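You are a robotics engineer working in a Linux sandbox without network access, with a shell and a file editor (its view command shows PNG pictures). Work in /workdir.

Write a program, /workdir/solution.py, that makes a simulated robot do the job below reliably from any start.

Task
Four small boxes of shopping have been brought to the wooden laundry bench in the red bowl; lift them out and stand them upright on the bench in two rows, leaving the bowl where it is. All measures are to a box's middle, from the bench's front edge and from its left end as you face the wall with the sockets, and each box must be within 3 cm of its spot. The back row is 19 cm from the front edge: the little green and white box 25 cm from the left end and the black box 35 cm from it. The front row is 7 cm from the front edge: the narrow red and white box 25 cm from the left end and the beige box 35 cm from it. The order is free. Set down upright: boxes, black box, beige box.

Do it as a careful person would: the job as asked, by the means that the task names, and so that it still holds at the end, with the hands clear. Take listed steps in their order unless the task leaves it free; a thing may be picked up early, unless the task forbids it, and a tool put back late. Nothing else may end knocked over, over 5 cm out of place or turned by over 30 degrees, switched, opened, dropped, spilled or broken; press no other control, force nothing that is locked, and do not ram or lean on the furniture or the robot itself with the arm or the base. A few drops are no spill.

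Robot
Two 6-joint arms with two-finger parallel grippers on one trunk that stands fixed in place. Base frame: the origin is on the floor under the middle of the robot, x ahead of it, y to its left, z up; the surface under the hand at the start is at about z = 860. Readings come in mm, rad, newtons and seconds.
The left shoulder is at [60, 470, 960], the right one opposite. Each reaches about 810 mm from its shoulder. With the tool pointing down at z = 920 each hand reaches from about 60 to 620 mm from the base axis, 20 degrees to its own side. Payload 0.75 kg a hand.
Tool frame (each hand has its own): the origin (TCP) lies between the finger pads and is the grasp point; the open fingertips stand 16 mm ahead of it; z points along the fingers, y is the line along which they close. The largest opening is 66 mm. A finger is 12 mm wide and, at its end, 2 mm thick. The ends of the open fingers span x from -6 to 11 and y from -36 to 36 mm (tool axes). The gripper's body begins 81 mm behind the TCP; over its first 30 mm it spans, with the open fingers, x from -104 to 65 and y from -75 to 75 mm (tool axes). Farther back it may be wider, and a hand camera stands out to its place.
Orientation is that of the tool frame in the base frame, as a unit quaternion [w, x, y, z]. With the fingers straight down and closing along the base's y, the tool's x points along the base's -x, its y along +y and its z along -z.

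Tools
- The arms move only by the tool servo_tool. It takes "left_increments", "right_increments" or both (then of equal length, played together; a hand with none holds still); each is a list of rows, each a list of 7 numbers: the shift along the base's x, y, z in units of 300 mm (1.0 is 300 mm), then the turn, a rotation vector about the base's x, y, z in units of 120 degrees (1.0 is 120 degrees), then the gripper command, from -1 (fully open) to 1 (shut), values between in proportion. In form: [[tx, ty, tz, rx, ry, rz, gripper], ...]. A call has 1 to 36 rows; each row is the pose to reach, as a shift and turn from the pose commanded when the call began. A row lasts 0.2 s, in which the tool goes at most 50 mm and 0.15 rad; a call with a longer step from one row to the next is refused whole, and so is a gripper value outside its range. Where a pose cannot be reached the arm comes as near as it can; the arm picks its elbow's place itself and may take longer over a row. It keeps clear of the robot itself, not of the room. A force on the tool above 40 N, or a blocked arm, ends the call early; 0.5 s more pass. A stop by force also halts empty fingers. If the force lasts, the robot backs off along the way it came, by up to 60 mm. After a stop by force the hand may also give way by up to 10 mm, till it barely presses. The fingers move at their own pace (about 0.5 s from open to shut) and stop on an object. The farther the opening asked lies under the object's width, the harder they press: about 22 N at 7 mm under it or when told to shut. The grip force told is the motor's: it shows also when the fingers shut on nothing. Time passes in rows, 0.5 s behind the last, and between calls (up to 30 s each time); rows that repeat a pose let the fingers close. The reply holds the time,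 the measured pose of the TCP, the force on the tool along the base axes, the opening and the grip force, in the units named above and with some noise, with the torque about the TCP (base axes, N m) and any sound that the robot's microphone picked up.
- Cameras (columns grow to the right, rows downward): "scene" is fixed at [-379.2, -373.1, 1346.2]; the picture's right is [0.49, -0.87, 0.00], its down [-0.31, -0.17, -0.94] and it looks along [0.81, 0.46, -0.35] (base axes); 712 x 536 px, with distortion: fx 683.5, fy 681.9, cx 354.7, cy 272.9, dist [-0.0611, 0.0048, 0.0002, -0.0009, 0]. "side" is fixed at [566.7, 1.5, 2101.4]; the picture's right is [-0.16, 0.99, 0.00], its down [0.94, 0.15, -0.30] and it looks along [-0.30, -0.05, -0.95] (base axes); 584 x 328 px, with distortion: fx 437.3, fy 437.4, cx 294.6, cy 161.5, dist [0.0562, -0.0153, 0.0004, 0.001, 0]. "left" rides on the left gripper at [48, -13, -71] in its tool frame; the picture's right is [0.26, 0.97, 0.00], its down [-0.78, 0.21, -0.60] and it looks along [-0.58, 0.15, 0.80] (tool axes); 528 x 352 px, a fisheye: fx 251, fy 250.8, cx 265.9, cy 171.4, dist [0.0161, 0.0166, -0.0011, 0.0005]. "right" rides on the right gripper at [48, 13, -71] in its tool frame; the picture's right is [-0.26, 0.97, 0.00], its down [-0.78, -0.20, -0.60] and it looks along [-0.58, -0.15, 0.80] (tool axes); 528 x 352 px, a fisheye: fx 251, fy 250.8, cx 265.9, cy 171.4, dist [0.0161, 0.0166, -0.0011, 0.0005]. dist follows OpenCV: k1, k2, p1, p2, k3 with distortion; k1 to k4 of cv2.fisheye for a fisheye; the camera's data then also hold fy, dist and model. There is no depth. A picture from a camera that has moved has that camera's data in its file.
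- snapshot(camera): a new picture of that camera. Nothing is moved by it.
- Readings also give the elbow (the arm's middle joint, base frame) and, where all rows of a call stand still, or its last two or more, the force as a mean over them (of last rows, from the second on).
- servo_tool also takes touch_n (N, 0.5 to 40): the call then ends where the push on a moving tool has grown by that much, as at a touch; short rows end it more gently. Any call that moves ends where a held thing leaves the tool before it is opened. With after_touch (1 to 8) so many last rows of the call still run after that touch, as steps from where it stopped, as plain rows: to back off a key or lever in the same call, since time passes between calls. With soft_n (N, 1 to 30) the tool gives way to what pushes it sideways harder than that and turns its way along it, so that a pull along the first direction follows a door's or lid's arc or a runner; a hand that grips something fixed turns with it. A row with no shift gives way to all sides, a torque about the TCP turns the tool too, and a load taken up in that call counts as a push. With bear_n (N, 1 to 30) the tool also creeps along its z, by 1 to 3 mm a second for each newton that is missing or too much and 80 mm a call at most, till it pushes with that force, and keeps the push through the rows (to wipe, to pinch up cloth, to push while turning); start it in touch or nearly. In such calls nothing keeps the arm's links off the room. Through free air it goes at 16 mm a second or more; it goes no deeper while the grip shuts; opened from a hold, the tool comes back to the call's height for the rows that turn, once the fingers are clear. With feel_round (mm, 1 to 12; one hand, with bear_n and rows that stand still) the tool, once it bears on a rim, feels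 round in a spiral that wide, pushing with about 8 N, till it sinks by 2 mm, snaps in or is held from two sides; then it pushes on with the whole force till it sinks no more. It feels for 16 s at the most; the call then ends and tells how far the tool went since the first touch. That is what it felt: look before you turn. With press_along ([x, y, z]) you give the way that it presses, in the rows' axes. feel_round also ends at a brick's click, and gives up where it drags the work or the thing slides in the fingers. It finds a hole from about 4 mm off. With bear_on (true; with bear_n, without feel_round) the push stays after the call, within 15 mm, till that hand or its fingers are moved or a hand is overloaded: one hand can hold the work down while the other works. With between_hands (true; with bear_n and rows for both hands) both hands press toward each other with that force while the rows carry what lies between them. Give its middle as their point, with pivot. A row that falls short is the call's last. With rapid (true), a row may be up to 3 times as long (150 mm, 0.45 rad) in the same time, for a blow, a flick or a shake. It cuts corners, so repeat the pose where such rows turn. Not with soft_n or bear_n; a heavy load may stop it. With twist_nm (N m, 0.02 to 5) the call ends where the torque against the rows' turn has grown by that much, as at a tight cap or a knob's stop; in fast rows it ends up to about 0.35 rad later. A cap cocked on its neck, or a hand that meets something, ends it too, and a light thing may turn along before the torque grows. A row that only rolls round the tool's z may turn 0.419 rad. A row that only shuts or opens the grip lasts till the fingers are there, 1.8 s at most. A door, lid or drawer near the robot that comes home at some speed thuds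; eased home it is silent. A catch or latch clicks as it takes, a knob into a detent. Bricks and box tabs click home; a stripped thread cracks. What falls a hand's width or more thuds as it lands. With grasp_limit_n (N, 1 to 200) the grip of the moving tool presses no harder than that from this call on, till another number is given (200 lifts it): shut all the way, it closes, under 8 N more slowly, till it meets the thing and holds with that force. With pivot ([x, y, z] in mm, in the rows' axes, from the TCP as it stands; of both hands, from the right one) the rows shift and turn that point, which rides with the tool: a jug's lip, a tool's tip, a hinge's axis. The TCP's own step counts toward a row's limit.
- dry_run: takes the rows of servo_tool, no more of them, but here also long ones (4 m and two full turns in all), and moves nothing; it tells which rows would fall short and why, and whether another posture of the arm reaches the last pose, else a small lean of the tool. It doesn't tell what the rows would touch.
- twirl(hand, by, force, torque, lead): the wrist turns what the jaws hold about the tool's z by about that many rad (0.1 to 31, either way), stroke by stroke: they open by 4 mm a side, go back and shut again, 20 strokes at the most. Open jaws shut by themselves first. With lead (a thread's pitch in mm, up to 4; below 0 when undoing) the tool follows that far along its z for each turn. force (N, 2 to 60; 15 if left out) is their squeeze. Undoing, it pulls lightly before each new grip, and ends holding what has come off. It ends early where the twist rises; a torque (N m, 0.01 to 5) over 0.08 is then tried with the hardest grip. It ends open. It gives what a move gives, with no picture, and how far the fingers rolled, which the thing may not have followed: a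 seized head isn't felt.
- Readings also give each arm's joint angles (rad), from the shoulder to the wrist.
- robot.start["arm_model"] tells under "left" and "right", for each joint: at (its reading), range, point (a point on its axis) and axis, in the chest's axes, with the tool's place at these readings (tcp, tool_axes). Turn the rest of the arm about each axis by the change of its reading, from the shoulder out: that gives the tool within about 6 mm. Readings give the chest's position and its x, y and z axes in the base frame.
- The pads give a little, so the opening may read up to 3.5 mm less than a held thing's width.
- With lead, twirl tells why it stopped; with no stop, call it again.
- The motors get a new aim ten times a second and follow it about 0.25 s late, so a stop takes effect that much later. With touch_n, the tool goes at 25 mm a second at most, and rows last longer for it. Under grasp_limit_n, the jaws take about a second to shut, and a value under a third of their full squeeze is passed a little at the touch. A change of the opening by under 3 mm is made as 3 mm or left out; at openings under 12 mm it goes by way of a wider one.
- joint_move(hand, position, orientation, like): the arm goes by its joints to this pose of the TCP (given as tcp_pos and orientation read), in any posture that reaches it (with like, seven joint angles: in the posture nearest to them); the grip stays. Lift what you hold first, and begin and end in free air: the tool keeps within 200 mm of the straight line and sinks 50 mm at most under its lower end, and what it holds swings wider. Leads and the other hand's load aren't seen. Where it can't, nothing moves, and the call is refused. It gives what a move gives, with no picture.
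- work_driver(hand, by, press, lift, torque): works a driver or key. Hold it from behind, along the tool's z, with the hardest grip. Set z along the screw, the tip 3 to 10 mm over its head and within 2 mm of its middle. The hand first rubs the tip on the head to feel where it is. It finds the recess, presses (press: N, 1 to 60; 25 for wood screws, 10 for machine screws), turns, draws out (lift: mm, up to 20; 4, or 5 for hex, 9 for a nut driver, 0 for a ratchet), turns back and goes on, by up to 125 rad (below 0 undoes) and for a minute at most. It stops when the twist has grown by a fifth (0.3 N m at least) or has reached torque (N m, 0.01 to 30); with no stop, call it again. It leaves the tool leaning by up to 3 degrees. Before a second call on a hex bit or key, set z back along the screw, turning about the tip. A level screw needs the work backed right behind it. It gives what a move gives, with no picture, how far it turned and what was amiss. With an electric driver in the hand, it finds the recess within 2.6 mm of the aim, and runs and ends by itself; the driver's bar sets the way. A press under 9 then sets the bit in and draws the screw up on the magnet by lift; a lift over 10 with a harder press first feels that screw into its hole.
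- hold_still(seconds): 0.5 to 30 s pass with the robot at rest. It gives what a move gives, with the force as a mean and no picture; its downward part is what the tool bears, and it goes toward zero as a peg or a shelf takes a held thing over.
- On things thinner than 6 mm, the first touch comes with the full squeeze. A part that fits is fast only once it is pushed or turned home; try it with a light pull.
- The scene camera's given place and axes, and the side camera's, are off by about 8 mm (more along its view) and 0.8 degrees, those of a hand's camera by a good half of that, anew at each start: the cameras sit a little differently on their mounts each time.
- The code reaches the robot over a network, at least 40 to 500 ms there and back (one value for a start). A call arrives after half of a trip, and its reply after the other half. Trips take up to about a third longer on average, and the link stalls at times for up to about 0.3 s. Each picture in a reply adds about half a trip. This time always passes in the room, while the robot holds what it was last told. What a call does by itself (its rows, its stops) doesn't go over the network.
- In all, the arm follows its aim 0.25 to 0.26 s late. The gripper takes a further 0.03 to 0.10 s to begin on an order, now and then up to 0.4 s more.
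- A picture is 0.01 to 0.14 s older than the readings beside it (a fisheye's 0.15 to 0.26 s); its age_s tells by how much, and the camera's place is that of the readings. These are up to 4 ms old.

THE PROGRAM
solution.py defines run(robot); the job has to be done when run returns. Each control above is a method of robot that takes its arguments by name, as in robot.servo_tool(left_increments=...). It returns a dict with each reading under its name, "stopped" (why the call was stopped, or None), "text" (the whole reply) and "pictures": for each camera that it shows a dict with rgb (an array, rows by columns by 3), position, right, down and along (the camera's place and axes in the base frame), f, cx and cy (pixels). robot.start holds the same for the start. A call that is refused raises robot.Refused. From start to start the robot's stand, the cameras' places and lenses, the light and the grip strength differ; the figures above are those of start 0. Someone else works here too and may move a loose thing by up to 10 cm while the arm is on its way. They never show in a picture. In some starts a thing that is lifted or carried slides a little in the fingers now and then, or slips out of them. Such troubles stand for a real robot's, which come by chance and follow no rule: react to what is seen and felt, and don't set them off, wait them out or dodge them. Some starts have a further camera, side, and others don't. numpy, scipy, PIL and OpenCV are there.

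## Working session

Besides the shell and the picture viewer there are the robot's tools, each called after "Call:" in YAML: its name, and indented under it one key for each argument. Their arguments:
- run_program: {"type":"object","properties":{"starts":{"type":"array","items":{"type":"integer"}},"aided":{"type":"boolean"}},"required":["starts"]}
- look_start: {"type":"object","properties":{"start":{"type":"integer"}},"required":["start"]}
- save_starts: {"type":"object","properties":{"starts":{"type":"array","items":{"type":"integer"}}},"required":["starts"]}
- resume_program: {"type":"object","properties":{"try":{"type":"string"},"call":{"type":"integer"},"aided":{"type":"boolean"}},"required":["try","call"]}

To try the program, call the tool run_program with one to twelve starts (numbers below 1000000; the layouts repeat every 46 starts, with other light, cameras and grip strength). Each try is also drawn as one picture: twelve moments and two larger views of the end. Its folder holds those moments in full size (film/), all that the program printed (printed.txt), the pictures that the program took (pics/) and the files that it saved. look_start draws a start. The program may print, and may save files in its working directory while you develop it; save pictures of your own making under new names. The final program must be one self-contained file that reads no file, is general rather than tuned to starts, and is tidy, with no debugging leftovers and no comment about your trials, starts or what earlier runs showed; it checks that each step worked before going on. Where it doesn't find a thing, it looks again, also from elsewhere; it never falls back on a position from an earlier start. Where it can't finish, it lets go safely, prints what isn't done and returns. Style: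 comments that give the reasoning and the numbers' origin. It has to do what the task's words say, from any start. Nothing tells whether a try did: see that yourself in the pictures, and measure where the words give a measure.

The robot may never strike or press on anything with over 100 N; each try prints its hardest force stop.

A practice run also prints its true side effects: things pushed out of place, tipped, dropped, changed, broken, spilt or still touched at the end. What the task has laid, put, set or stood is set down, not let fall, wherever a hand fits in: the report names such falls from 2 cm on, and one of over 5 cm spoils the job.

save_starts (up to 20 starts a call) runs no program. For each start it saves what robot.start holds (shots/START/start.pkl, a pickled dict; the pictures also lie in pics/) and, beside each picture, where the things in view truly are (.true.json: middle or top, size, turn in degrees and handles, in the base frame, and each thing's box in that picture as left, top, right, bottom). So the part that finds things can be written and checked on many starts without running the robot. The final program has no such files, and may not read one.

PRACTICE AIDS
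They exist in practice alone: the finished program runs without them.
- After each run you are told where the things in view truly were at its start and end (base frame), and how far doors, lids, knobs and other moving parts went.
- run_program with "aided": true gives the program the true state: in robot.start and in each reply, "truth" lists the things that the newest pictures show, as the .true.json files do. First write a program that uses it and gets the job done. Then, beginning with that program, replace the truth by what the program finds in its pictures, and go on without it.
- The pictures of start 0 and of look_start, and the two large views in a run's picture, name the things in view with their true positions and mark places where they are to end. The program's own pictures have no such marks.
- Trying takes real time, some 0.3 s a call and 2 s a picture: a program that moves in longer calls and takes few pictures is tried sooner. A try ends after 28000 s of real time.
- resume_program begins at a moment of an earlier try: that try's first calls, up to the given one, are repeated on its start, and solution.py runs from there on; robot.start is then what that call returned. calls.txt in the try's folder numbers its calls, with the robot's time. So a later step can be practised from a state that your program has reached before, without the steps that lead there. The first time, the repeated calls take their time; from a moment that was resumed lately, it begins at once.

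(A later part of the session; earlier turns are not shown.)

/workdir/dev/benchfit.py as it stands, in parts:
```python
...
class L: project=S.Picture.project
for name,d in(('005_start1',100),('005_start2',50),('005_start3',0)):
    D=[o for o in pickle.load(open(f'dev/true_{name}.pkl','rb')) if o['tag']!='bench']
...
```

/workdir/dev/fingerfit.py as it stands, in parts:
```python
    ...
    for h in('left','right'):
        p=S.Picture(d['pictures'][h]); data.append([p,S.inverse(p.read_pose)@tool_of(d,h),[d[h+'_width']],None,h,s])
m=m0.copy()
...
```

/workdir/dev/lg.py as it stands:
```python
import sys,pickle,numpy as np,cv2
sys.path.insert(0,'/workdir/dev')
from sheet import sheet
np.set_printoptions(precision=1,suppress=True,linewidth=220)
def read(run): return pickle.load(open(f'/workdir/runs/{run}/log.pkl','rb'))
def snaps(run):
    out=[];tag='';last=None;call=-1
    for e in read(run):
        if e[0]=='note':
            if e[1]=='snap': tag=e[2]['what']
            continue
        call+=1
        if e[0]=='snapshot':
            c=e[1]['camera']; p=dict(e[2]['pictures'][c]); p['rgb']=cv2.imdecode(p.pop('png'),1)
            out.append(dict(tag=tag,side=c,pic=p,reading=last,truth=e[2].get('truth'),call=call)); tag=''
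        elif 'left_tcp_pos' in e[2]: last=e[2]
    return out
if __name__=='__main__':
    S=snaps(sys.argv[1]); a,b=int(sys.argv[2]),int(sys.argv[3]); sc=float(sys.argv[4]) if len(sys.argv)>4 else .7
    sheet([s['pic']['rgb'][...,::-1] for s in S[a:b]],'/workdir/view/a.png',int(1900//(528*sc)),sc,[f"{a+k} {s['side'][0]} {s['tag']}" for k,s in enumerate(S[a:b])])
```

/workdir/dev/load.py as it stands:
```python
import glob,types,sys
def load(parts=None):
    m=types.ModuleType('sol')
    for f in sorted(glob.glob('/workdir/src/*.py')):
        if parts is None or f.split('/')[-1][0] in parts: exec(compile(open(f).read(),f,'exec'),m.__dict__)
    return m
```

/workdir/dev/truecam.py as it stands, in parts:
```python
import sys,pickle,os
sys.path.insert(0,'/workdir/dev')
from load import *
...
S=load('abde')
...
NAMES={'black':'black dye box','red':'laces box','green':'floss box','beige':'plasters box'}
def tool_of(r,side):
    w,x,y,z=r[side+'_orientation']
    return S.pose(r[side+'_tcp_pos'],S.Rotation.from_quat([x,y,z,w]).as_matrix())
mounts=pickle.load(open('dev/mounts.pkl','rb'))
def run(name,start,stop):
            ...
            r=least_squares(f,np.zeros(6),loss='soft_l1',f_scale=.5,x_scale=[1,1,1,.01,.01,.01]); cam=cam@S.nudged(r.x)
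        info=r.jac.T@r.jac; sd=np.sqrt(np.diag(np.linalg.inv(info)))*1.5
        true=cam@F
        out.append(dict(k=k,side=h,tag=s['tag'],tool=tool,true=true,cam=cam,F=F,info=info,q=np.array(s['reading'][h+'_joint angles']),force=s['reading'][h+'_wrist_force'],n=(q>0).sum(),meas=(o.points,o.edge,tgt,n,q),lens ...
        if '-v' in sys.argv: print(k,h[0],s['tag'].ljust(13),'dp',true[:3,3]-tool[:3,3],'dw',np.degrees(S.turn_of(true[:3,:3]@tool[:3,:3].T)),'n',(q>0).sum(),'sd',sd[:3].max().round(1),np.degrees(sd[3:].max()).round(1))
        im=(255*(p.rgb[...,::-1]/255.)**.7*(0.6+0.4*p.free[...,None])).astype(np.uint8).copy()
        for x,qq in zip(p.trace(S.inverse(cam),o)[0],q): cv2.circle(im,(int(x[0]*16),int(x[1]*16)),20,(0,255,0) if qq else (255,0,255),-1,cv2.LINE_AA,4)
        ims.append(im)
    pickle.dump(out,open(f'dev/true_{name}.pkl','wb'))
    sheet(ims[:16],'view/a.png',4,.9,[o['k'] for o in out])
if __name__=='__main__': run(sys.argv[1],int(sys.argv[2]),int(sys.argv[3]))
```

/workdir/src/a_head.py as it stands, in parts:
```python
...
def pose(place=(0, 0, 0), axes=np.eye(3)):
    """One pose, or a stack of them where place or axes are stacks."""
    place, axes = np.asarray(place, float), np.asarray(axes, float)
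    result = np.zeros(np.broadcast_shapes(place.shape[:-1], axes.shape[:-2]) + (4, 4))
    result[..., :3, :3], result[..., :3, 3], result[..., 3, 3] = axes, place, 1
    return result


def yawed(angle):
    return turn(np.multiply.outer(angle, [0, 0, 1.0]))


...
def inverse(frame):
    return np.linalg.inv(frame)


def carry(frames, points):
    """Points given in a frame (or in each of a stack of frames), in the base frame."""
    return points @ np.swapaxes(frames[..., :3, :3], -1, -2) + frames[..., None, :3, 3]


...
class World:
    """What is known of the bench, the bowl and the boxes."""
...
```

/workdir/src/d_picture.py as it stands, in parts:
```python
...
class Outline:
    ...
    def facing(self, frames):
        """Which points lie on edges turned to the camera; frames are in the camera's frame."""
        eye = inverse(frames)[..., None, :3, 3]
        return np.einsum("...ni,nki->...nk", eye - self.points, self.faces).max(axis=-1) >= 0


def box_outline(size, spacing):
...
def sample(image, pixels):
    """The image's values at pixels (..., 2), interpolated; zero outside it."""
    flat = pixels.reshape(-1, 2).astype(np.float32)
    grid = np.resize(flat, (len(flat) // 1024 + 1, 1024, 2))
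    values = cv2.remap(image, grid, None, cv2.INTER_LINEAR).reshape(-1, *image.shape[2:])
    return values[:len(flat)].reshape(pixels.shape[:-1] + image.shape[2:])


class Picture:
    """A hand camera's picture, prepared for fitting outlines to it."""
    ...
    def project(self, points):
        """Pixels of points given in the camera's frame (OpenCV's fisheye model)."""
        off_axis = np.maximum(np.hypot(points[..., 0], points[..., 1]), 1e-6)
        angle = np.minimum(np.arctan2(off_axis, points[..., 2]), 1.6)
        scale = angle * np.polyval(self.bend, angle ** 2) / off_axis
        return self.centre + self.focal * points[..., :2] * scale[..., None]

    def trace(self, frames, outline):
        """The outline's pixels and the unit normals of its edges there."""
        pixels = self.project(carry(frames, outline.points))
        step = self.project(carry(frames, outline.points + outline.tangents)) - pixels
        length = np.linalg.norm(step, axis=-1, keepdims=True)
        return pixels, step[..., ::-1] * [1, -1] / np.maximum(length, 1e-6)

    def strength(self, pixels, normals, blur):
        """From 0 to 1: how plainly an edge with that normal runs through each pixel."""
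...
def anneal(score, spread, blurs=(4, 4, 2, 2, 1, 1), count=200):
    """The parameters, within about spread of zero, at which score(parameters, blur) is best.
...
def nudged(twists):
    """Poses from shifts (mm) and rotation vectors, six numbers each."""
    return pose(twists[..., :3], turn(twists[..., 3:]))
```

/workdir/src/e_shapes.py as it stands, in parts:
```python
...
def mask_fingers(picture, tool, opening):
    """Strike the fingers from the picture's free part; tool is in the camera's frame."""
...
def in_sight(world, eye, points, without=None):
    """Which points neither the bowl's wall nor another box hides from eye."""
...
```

```bash
cd /workdir; cat > dev/colours.py <<'E'
import sys,pickle
sys.path.insert(0,'/workdir/dev')
from truecam import *
rows={}
def add(k,p,cam,P,w,wo=None):
    P=np.array(P,float); px=p.project(S.carry(S.inverse(cam),P)); v=(S.sample(p.free,px)>.99)&S.in_sight(w,cam[:3,3],P,wo)
    ref=np.percentile(p.rgb.max(2)[p.free>0],90)
    for c in S.sample(p.rgb,px[v]): rows.setdefault(k,[]).append([*c,ref])
rng=np.random.default_rng(0)
def world(start):
    w=S.World(); d=[0,100,50][start%3]; w.bench=S.pose((202,330+d,860)); w.bowl=S.pose((360,-250+d,860))
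    for n,(x,y) in dict(red=(315,-160),green=(405,-160),black=(405,-250),beige=(315,-250)).items():
        b=w.boxes[n]; b.frame=S.pose((x,y+d,864+b.size[2]/2))
    return w
def collect(p,cam,w,m):
    for n,b in w.boxes.items():
        add(n,p,cam,S.carry(b.frame,np.c_[rng.uniform(-m,m,(12,2)),np.full(12,.5)]*b.size),w,n)
    add('bowl',p,cam,S.carry(w.bowl,np.c_[rng.uniform(-110,110,(30,2)),np.full(30,4)]),w)
    add('wood',p,cam,S.carry(w.bench,np.c_[rng.uniform(25,270,30),rng.uniform(-400,-30,30),np.zeros(30)]),w)
    add('front',p,cam,S.carry(w.bench,np.c_[rng.uniform(-60,-20,20),rng.uniform(-400,-30,20),np.zeros(20)]),w)
    add('leftof',p,cam,S.carry(w.bench,np.c_[rng.uniform(0,350,20),rng.uniform(30,70,20),np.zeros(20)]),w)
for start in range(30):
    d=pickle.load(open(f'shots/{start}/start.pkl','rb'))
    for h in('left','right'):
        p=S.Picture(d['pictures'][h]); tool=tool_of(d,h); F=S.inverse(p.read_pose)@tool@S.pose(mounts[start,h]); S.mask_fingers(p,F,66); cam=tool@S.inverse(F); w=world(start)
        if h=='right':
            o=[(b,S.box_outline(b.size,8)) for b in w.boxes.values()]
            def sc(v,blur):
                t=0
                for b,oo in o:
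                    f=S.inverse(cam@S.nudged(v))@b.frame; px,n=p.trace(f,oo); t=t+(p.strength(px,n,blur)*S.sample(p.free,px)*oo.facing(f)).sum(-1)
                return t
            cam=cam@S.nudged(S.anneal(sc,[3,3,3,.03,.03,.03]))
        else: w.boxes={}
        collect(p,cam,w,.25)
for name,start in(('005_start1',1),('005_start2',2),('005_start3',3)):
    sn=snaps(name); w=world(start); D={o['k']:o for o in pickle.load(open(f'dev/true_{name}.pkl','rb'))}
    for k,s in enumerate(sn):
        for t in s['truth']:
            for n,m in NAMES.items():
                if t['name']==m: w.boxes[n].frame=S.pose(t['centre'],S.yawed(np.radians(t['yaw']+90)))
        if k in D and s['tag']!='bench' and not s['tag'].startswith('around'):
            p=S.Picture(s['pic']); S.mask_fingers(p,D[k]['F'],s['reading'][s['side']+'_width']); collect(p,D[k]['cam'],w,.35)
pickle.dump(rows,open('dev/colours.pkl','wb'))
np.set_printoptions(precision=2)
for k,v in rows.items():
    v=np.array(v); L=np.log(v[:,:3]+20)
    print(k.ljust(6),len(v),'R-G',np.percentile(L[:,0]-L[:,1],[1,10,50,90,99]),'G-B',np.percentile(L[:,1]-L[:,2],[1,10,50,90,99]),'max',np.percentile(v[:,:3].max(1),[1,10,50,90,99]).round())
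im=np.full((600,1400,3),255,np.uint8)
cols=dict(black=(0,0,0),red=(255,0,255),green=(0,180,0),beige=(255,160,0),bowl=(0,0,220),wood=(0,170,230),front=(130,130,130),leftof=(130,200,130))
for k,v in reversed(rows.items()):
    v=np.array(v); L=np.log(v[:,:3]+20)
    for a,b,m in zip(L[:,0]-L[:,1],L[:,1]-L[:,2],v[:,:3].max(1)):
        cv2.circle(im,(int(200+a*280),int(480-b*500)),1,cols[k],-1); cv2.circle(im,(int(900+a*280),int(580-m*2.2)),1,cols[k],-1)
for a in np.arange(-.5,1.8,.25):
    for o in(200,900): cv2.putText(im,'%.2f'%a,(int(o+a*280)-15,595),0,.4,(0,0,0))
for b in np.arange(-.2,.9,.1): cv2.putText(im,'%.1f'%b,(0,int(480-b*500)),0,.4,(0,0,0))
cv2.imwrite('view/a.png',im)
E
python3 dev/colours.py
```

```text
bowl   659 R-G [0.05 0.8  1.09 1.25 1.4 ] G-B [-0.01  0.04  0.12  0.19  0.24] max [  3.  46. 124. 194. 253.]
wood   1348 R-G [0.08 0.14 0.22 0.34 0.42] G-B [0.27 0.34 0.42 0.5  0.56] max [ 65. 143. 204. 244. 255.]
front  425 R-G [-0.    0.03  0.07  0.1   0.21] G-B [-0.04 -0.02  0.04  0.09  0.16] max [ 15.  34.  68. 118. 170.]
leftof 673 R-G [0.04 0.06 0.11 0.15 0.26] G-B [0.06 0.1  0.15 0.2  0.22] max [ 42.  64. 113. 149. 190.]
black  828 R-G [0.02 0.05 0.12 0.2  0.25] G-B [-0.01  0.02  0.09  0.13  0.19] max [13. 18. 31. 62. 90.]
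red    625 R-G [0.3  0.7  1.08 1.23 1.31] G-B [-0.02  0.04  0.11  0.16  0.2 ] max [129. 163. 201. 225. 244.]
green  675 R-G [-0.58 -0.52 -0.46 -0.32 -0.11] G-B [0.53 0.63 0.71 0.78 0.83] max [ 19.  36. 109. 146. 191.]
beige  599 R-G [0.   0.03 0.1  0.13 0.21] G-B [0.09 0.14 0.19 0.27 0.32] max [145. 197. 222. 248. 255.]
```

View /workdir/view/a.png

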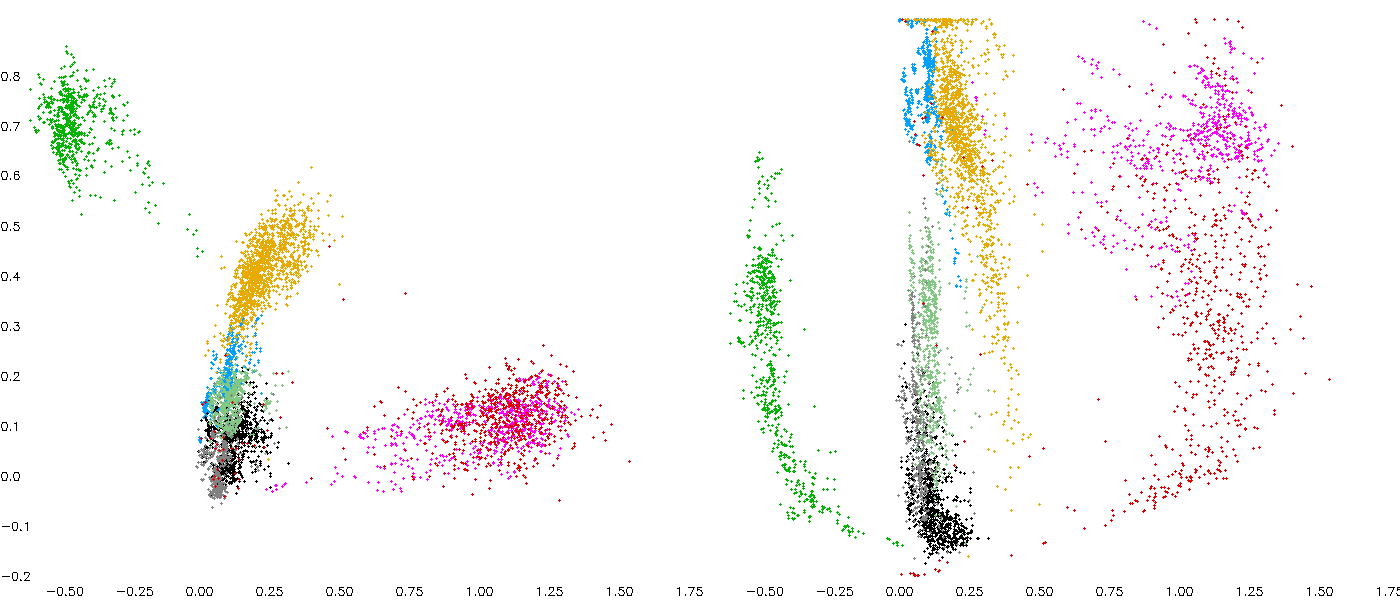

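```bash
cd /workdir; ls -la . src dev runs; wc -l src/*.py dev/*.py; cat src/a_head.py src/b_arm.py
```

```text
.:
total 64
drwxr-xr-x  9 agent agent  4096 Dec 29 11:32 .
drwxr-xr-x 22 root  root   4096 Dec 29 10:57 ..
drwxr-xr-x  2 agent agent  4096 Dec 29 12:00 dev
drwxr-xr-x  2 agent agent  4096 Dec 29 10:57 pics
drwxr-xr-x  7 agent agent  4096 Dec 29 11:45 runs
drwxr-xr-x 32 agent agent  4096 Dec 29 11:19 shots
-rw-r--r--  1 agent agent 25369 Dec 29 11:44 solution.py
drwxr-xr-x  2 agent agent  4096 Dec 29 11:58 src
drwxr-xr-x  3 agent agent  4096 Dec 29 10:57 start0
drwxr-xr-x  2 agent agent  4096 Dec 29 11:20 view

dev:
total 2344
drwxr-xr-x 2 agent agent   4096 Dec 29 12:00 .
drwxr-xr-x 9 agent agent   4096 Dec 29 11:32 ..
-rw-r--r-- 1 agent agent   5301 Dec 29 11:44 aided1.py
-rw-r--r-- 1 agent agent   1178 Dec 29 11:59 benchfit.py
-rw-r--r-- 1 agent agent   1086 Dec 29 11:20 cam.py
-rw-r--r-- 1 agent agent 320461 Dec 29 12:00 colours.pkl
-rw-r--r-- 1 agent agent   3608 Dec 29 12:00 colours.py
-rw-r--r-- 1 agent agent   1449 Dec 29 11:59 errfit.py
-rw-r--r-- 1 agent agent   2791 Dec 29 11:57 fingerfit.py
-rw-r--r-- 1 agent agent   1254 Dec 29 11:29 kin.py
-rw-r--r-- 1 agent agent   1013 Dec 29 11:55 lg.py
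-rw-r--r-- 1 agent agent    248 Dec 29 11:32 load.py
-rw-r--r-- 1 agent agent    751 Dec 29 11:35 logger.py
-rw-r--r-- 1 agent agent   3733 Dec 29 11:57 mounts.pkl
-rw-r--r-- 1 agent agent    958 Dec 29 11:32 ordertest.py
-rw-r--r-- 1 agent agent    603 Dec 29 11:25 overlay.py
-rw-r--r-- 1 agent agent   1142 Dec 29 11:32 plantest.py
-rw-r--r-- 1 agent agent    656 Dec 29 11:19 sheet.py
-rw-r--r-- 1 agent agent    602 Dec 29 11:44 showlog.py
-rw-r--r-- 1 agent agent    744 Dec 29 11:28 tips.py
-rw-r--r-- 1 agent agent   1290 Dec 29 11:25 topview.py
-rw-r--r-- 1 agent agent   1198 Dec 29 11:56 tri.py
-rw-r--r-- 1 agent agent 639548 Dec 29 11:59 true_005_start1.pkl
-rw-r--r-- 1 agent agent 817242 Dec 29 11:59 true_005_start2.pkl
-rw-r--r-- 1 agent agent 516964 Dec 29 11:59 true_005_start3.pkl
-rw-r--r-- 1 agent agent   3599 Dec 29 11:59 truecam.py

runs:
total 28
drwxr-xr-x 7 agent agent 4096 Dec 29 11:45 .
drwxr-xr-x 9 agent agent 4096 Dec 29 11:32 ..
drwxr-xr-x 4 agent agent 4096 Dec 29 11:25 003_start0
drwxr-xr-x 4 agent agent 4096 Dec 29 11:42 004_start1
drwxr-xr-x 4 agent agent 4096 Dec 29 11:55 005_start1
drwxr-xr-x 4 agent agent 4096 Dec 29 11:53 005_start2
drwxr-xr-x 4 agent agent 4096 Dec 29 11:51 005_start3

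src:
total 44
drwxr-xr-x 2 agent agent 4096 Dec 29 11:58 .
drwxr-xr-x 9 agent agent 4096 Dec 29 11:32 ..
-rw-r--r-- 1 agent agent 6326 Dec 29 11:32 a_head.py
-rw-r--r-- 1 agent agent 5223 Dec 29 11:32 b_arm.py
-rw-r--r-- 1 agent agent 7768 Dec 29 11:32 c_plan.py
-rw-r--r-- 1 agent agent 6489 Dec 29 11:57 d_picture.py
-rw-r--r-- 1 agent agent 3992 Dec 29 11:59 e_shapes.py
  155 src/a_head.py
   97 src/b_arm.py
  160 src/c_plan.py
  127 src/d_picture.py
   77 src/e_shapes.py
   93 dev/aided1.py
   22 dev/benchfit.py
   23 dev/cam.py
   58 dev/colours.py
   24 dev/errfit.py
   57 dev/fingerfit.py
   24 dev/kin.py
   20 dev/lg.py
    6 dev/load.py
   21 dev/logger.py
   22 dev/ordertest.py
   16 dev/overlay.py
   24 dev/plantest.py
   12 dev/sheet.py
   13 dev/showlog.py
   18 dev/tips.py
   26 dev/topview.py
   19 dev/tri.py
   51 dev/truecam.py
 1165 total
"""Lift four boxes out of the red bowl and stand them in two rows on the bench.

Neither arm reaches both the bowl and all four spots, so a box goes straight to
its spot where one arm can do that with room to spare, and otherwise by way of a
place on the bench that both arms reach.  Everything is located with the hand
cameras, by fitting the outlines of the boxes, the bowl and the bench to the
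pictures.  Lengths are in mm; a pose is a 4 x 4 matrix in the base frame.
"""
import itertools

import cv2
import numpy as np
from scipy.optimize import least_squares
from scipy.spatial.transform import Rotation

# ---------------------------------------------------------------- the job

# Each box: its size (through the two labelled faces, across them, height) and
# its spot (from the bench's front edge, from its left end), as the task gives it.
SIZES = {"black": (50, 70, 100), "red": (50, 50, 120),
         "green": (25, 50, 70), "beige": (30, 70, 100)}
SPOTS = {"black": (190, 350), "red": (70, 250),
         "green": (190, 250), "beige": (70, 350)}

BENCH_Z = 860.0          # the surface under the hands, from the robot's description
BENCH_FREE = 285.0       # oddments lie on the bench from this far behind its edge
BOWL_FLOOR_Z = BENCH_Z + 4.0
RIM_Z = BENCH_Z + 150.0
# The bowl (360 x 320 x 150) is a rectangle with these half sides, grown outward
# by the first number of each pair at the height given by the second.
BOWL_CORE = np.array([95.0, 75.0])
BOWL_WALL = np.array([[45, BENCH_Z + 2], [69, RIM_Z - 3], [82, RIM_Z - 4], [82, RIM_Z - 14]])

OPEN = 66.0              # the gripper's largest opening
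TIP = 16.0               # the fingertips stand this far ahead of the TCP


# ---------------------------------------------------------------- geometry

def turn(vector):
    return Rotation.from_rotvec(vector).as_matrix()


def turn_of(matrix):
    return Rotation.from_matrix(matrix).as_rotvec()


def pose(place=(0, 0, 0), axes=np.eye(3)):
    """One pose, or a stack of them where place or axes are stacks."""
    place, axes = np.asarray(place, float), np.asarray(axes, float)
    result = np.zeros(np.broadcast_shapes(place.shape[:-1], axes.shape[:-2]) + (4, 4))
    result[..., :3, :3], result[..., :3, 3], result[..., 3, 3] = axes, place, 1
    return result


def yawed(angle):
    return turn(np.multiply.outer(angle, [0, 0, 1.0]))


def yaw_of(frame):
    return np.arctan2(frame[1, 0], frame[0, 0])


def inverse(frame):
    return np.linalg.inv(frame)


def carry(frames, points):
    """Points given in a frame (or in each of a stack of frames), in the base frame."""
    return points @ np.swapaxes(frames[..., :3, :3], -1, -2) + frames[..., None, :3, 3]


def raised(frame, height):
    return pose((0, 0, height)) @ frame


def backed(tool, distance):
    """The tool drawn back along its fingers."""
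    return tool @ pose((0, 0, -distance))


def hand_axes(yaw, lean):
    """Fingers down and closing along y, leant toward the camera's side, then yawed."""
    return yawed(yaw) @ turn([0, -lean, 0]) @ np.diag([-1.0, 1, -1])


def between(frames, step=12.0, step_turn=0.07):
    """Closely spaced poses along straight lines from each frame to the next."""
    path = [frames[0][None]]
    for a, b in zip(frames, frames[1:]):
        shift, spin = b[:3, 3] - a[:3, 3], turn_of(b[:3, :3] @ a[:3, :3].T)
        count = int(max(np.linalg.norm(shift) / step, np.linalg.norm(spin) / step_turn)) + 1
        part = np.arange(1, count + 1)[:, None] / count
        path.append(pose(a[:3, 3] + part * shift, turn(part * spin) @ a[:3, :3]))
    return np.concatenate(path)


def rounded_distance(points, half):
    """Signed distance of points from a centred rectangle or cuboid."""
    over = np.abs(points) - half
    return np.linalg.norm(np.maximum(over, 0), axis=-1) + np.minimum(over.max(axis=-1), 0)


class Box:
    def __init__(self, name):
        self.name = name
        self.size = np.array(SIZES[name], float)
        self.frame = None            # at its middle; None while it has not been found

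    def height(self, frame=None):
        """Its extent in the vertical."""
        frame = self.frame if frame is None else frame
        return np.abs(frame[2, :3]) @ self.size

    def balls(self):
        """Small spheres (x, y, z, radius) along its outline."""
        half = self.size / 2 - 4
        grid = itertools.product((-1, 0, 1), (-1, 0, 1), (-1, -0.5, 0, 0.5, 1))
        return np.array([[*(half * g), 5] for g in grid if g[0] or g[1]])


class World:
    """What is known of the bench, the bowl and the boxes."""

    def __init__(self):
        self.bench = None            # at the front left corner; x to the wall, y to the left
        self.bowl = None             # on the bench, under the bowl's middle
        self.boxes = {name: Box(name) for name in SIZES}

    def spot(self, box, half_turn=False):
        back, along = SPOTS[box.name]
        return self.bench @ pose((back, -along, box.size[2] / 2), yawed(np.pi * half_turn))

    def bowl_offset(self, points):
        """How far outside the bowl's core rectangle the points lie."""
        return rounded_distance(carry(inverse(self.bowl), points)[..., :2], BOWL_CORE)

    def room(self, points, without=None, floor=True):
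        """Distance from each point to the nearest thing that must not be touched."""
        flat = points.reshape(-1, 3)
        section = np.c_[self.bowl_offset(flat), flat[:, 2]]
        gaps = []
        for a, b in zip(BOWL_WALL, BOWL_WALL[1:]):
            part = np.clip((section - a) @ (b - a) / np.sum((b - a) ** 2), 0, 1)
            gaps.append(np.linalg.norm(section - a - part[:, None] * (b - a), axis=1) - 3)
        x, y, z = carry(inverse(self.bench), flat).T
        gaps.append(np.maximum(BENCH_FREE - x, z - 55))     # comb, watch, glasses: under 55 mm
        gaps.append(480 - x)                                # the appliances at the wall
        gaps.append(np.maximum(-x, 210 - 0.4 * x - y))      # the door beyond the left end
        if floor:
            gaps.append(flat[:, 2] - BOWL_FLOOR_Z)
        for box in self.boxes.values():
            if box is not without and box.frame is not None:
                gaps.append(rounded_distance(carry(inverse(box.frame), flat), box.size / 2))
        return np.min(gaps, axis=0).reshape(points.shape[:-1])


# ---------------------------------------------------------------- the arms' build

class Linkage:
    """An arm's kinematics and bulk, from robot.start["arm_model"]."""

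    def __init__(self, side, start):
        model = start["arm_model"][side]
        self.side = side
        self.points = np.array(model["point"]) + start["chest position"]
        self.axes = np.array(model["axis"])
        self.angles = np.array(model["at"])
        self.limits = np.array(model["range"])
        self.shoulder, elbow, wrist = self.points[[1, 3, 5]]
        self.upper = np.linalg.norm(elbow - self.shoulder)
        self.fore = np.linalg.norm(wrist - elbow)
        self.hand = np.linalg.norm(np.add(model["tcp"], start["chest position"]) - wrist)
        # Short of straight by 20 mm the elbow still has 30 degrees of bend to work with.
        self.reach = self.upper + self.fore - 20

    def joint_lines(self, angles):
        """A point on each joint's axis, and that axis, at these joint readings."""
        moved, points, axes = np.eye(4), [], []
        for point, axis, change in zip(self.points, self.axes, angles - self.angles):
            points.append(moved[:3, :3] @ point + moved[:3, 3])
            axes.append(moved[:3, :3] @ axis)
            spin = turn(axis * change)
            moved = moved @ pose(point - spin @ point, spin)
        return np.array(points), np.array(axes)

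    def stretch(self, tools):
        """The vector from the shoulder to the wrist."""
        return tools[..., :3, 3] - self.hand * tools[..., :3, 2] - self.shoulder

    def drawn_in(self, tools):
        """The poses, pulled toward the shoulder as far as is needed to reach them."""
        stretch = self.stretch(tools)
        excess = np.maximum(1 - self.reach / np.linalg.norm(stretch, axis=-1, keepdims=True), 0)
        return pose(-excess * stretch) @ tools

    def posture(self, tools):
        """Wrist and elbow places (elbow up), and the wrist's three joint angles."""
        stretch = self.stretch(tools)
        length = np.linalg.norm(stretch, axis=-1)
        heading = np.arctan2(stretch[:, 1], stretch[:, 0])
        opening = (self.upper ** 2 + length ** 2 - self.fore ** 2) / (2 * self.upper * length)
        rise = np.arcsin(stretch[:, 2] / length) + np.arccos(np.clip(opening, -1, 1))
        elbow = self.upper * np.c_[np.cos(rise) * np.cos(heading),
                                   np.cos(rise) * np.sin(heading), np.sin(rise)]
        along = stretch - elbow
        along /= np.linalg.norm(along, axis=1, keepdims=True)
        across = np.c_[-np.sin(heading), np.cos(heading), 0 * heading]
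        local = np.stack([np.cross(across, along), across, along], axis=1) @ tools[:, :3, :3]
        joints = np.c_[np.arctan2(local[:, 1, 2], local[:, 0, 2]),
                       np.arccos(np.clip(local[:, 2, 2], -1, 1)),
                       np.arctan2(local[:, 2, 1], -local[:, 2, 0])]
        return stretch + self.shoulder, elbow + self.shoulder, joints

    def reaches(self, tools):
        """Whether each pose is in reach, with the wrist away from its stops and from straight."""
        length = np.linalg.norm(self.stretch(tools), axis=-1)
        roll, pitch, spin = self.posture(tools)[2].T
        return ((length < self.reach + 0.1) & (length > 230) & (np.abs(roll) < 1.5)
                & (pitch > 0.45) & (pitch < self.limits[5, 1] - 0.1)
                & (np.abs(spin) < self.limits[6, 1] - 0.25))

    def body_balls(self):
        """Spheres (x, y, z, radius; tool frame) that fill the gripper's body.

        They span what the robot's description gives: the rail, 150 mm long and 81 mm
        behind the TCP, the camera out to x = 65 and the block opposite it to x = -104.
        """
        rail = [[x, y, -97, 17] for y, xs in ((0, (-24, 16)), (30, (-20, 14)), (60, (-10, 8)))
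                for x in xs]
        mirrored = np.array(rail + [[-85, 8, -114, 23]])
        camera = [50, 13 if self.side == "right" else -13, -75, 15]
        middle = [camera, [-50, 0, -122, 18], [0, 0, -130, 30], [0, 0, -165, 34], [0, 0, -200, 45]]
        return np.unique(np.vstack([mirrored, mirrored * [1, -1, 1, 1], middle]), axis=0)

    def room(self, world, tools, opening, box=None):
        """The clearance of the arm at each pose; the fingers may be at the given box."""
        body, fingers = self.body_balls(), finger_balls(opening)
        wrist, elbow, _ = self.posture(tools)
        # The forearm is about 70 mm thick; the upper arm stands over the robot's own table.
        part = np.array([0.2, 0.4, 0.6, 0.8, 1.0])[:, None]
        links = wrist[:, None] + part * (elbow - wrist)[:, None]
        return np.min([(world.room(carry(tools, body[:, :3])) - body[:, 3]).min(axis=1),
                       (world.room(carry(tools, fingers[:, :3]), box) - fingers[:, 3]).min(axis=1),
                       (world.room(links) - 36).min(axis=1)], axis=0)


def finger_balls(opening):
    """Spheres that fill the fingers, which thicken from 2 mm at the tip to 30 mm."""
    one = np.array([[2, 0, 10, 6], [2, 3, -5, 8], [2, 8, -22, 11], [2, 14, -42, 15],
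                    [2, 15, -64, 17]]) + [0, opening / 2, 0, 0]
    return np.vstack([one, one * [1, -1, 1, 1]])
```

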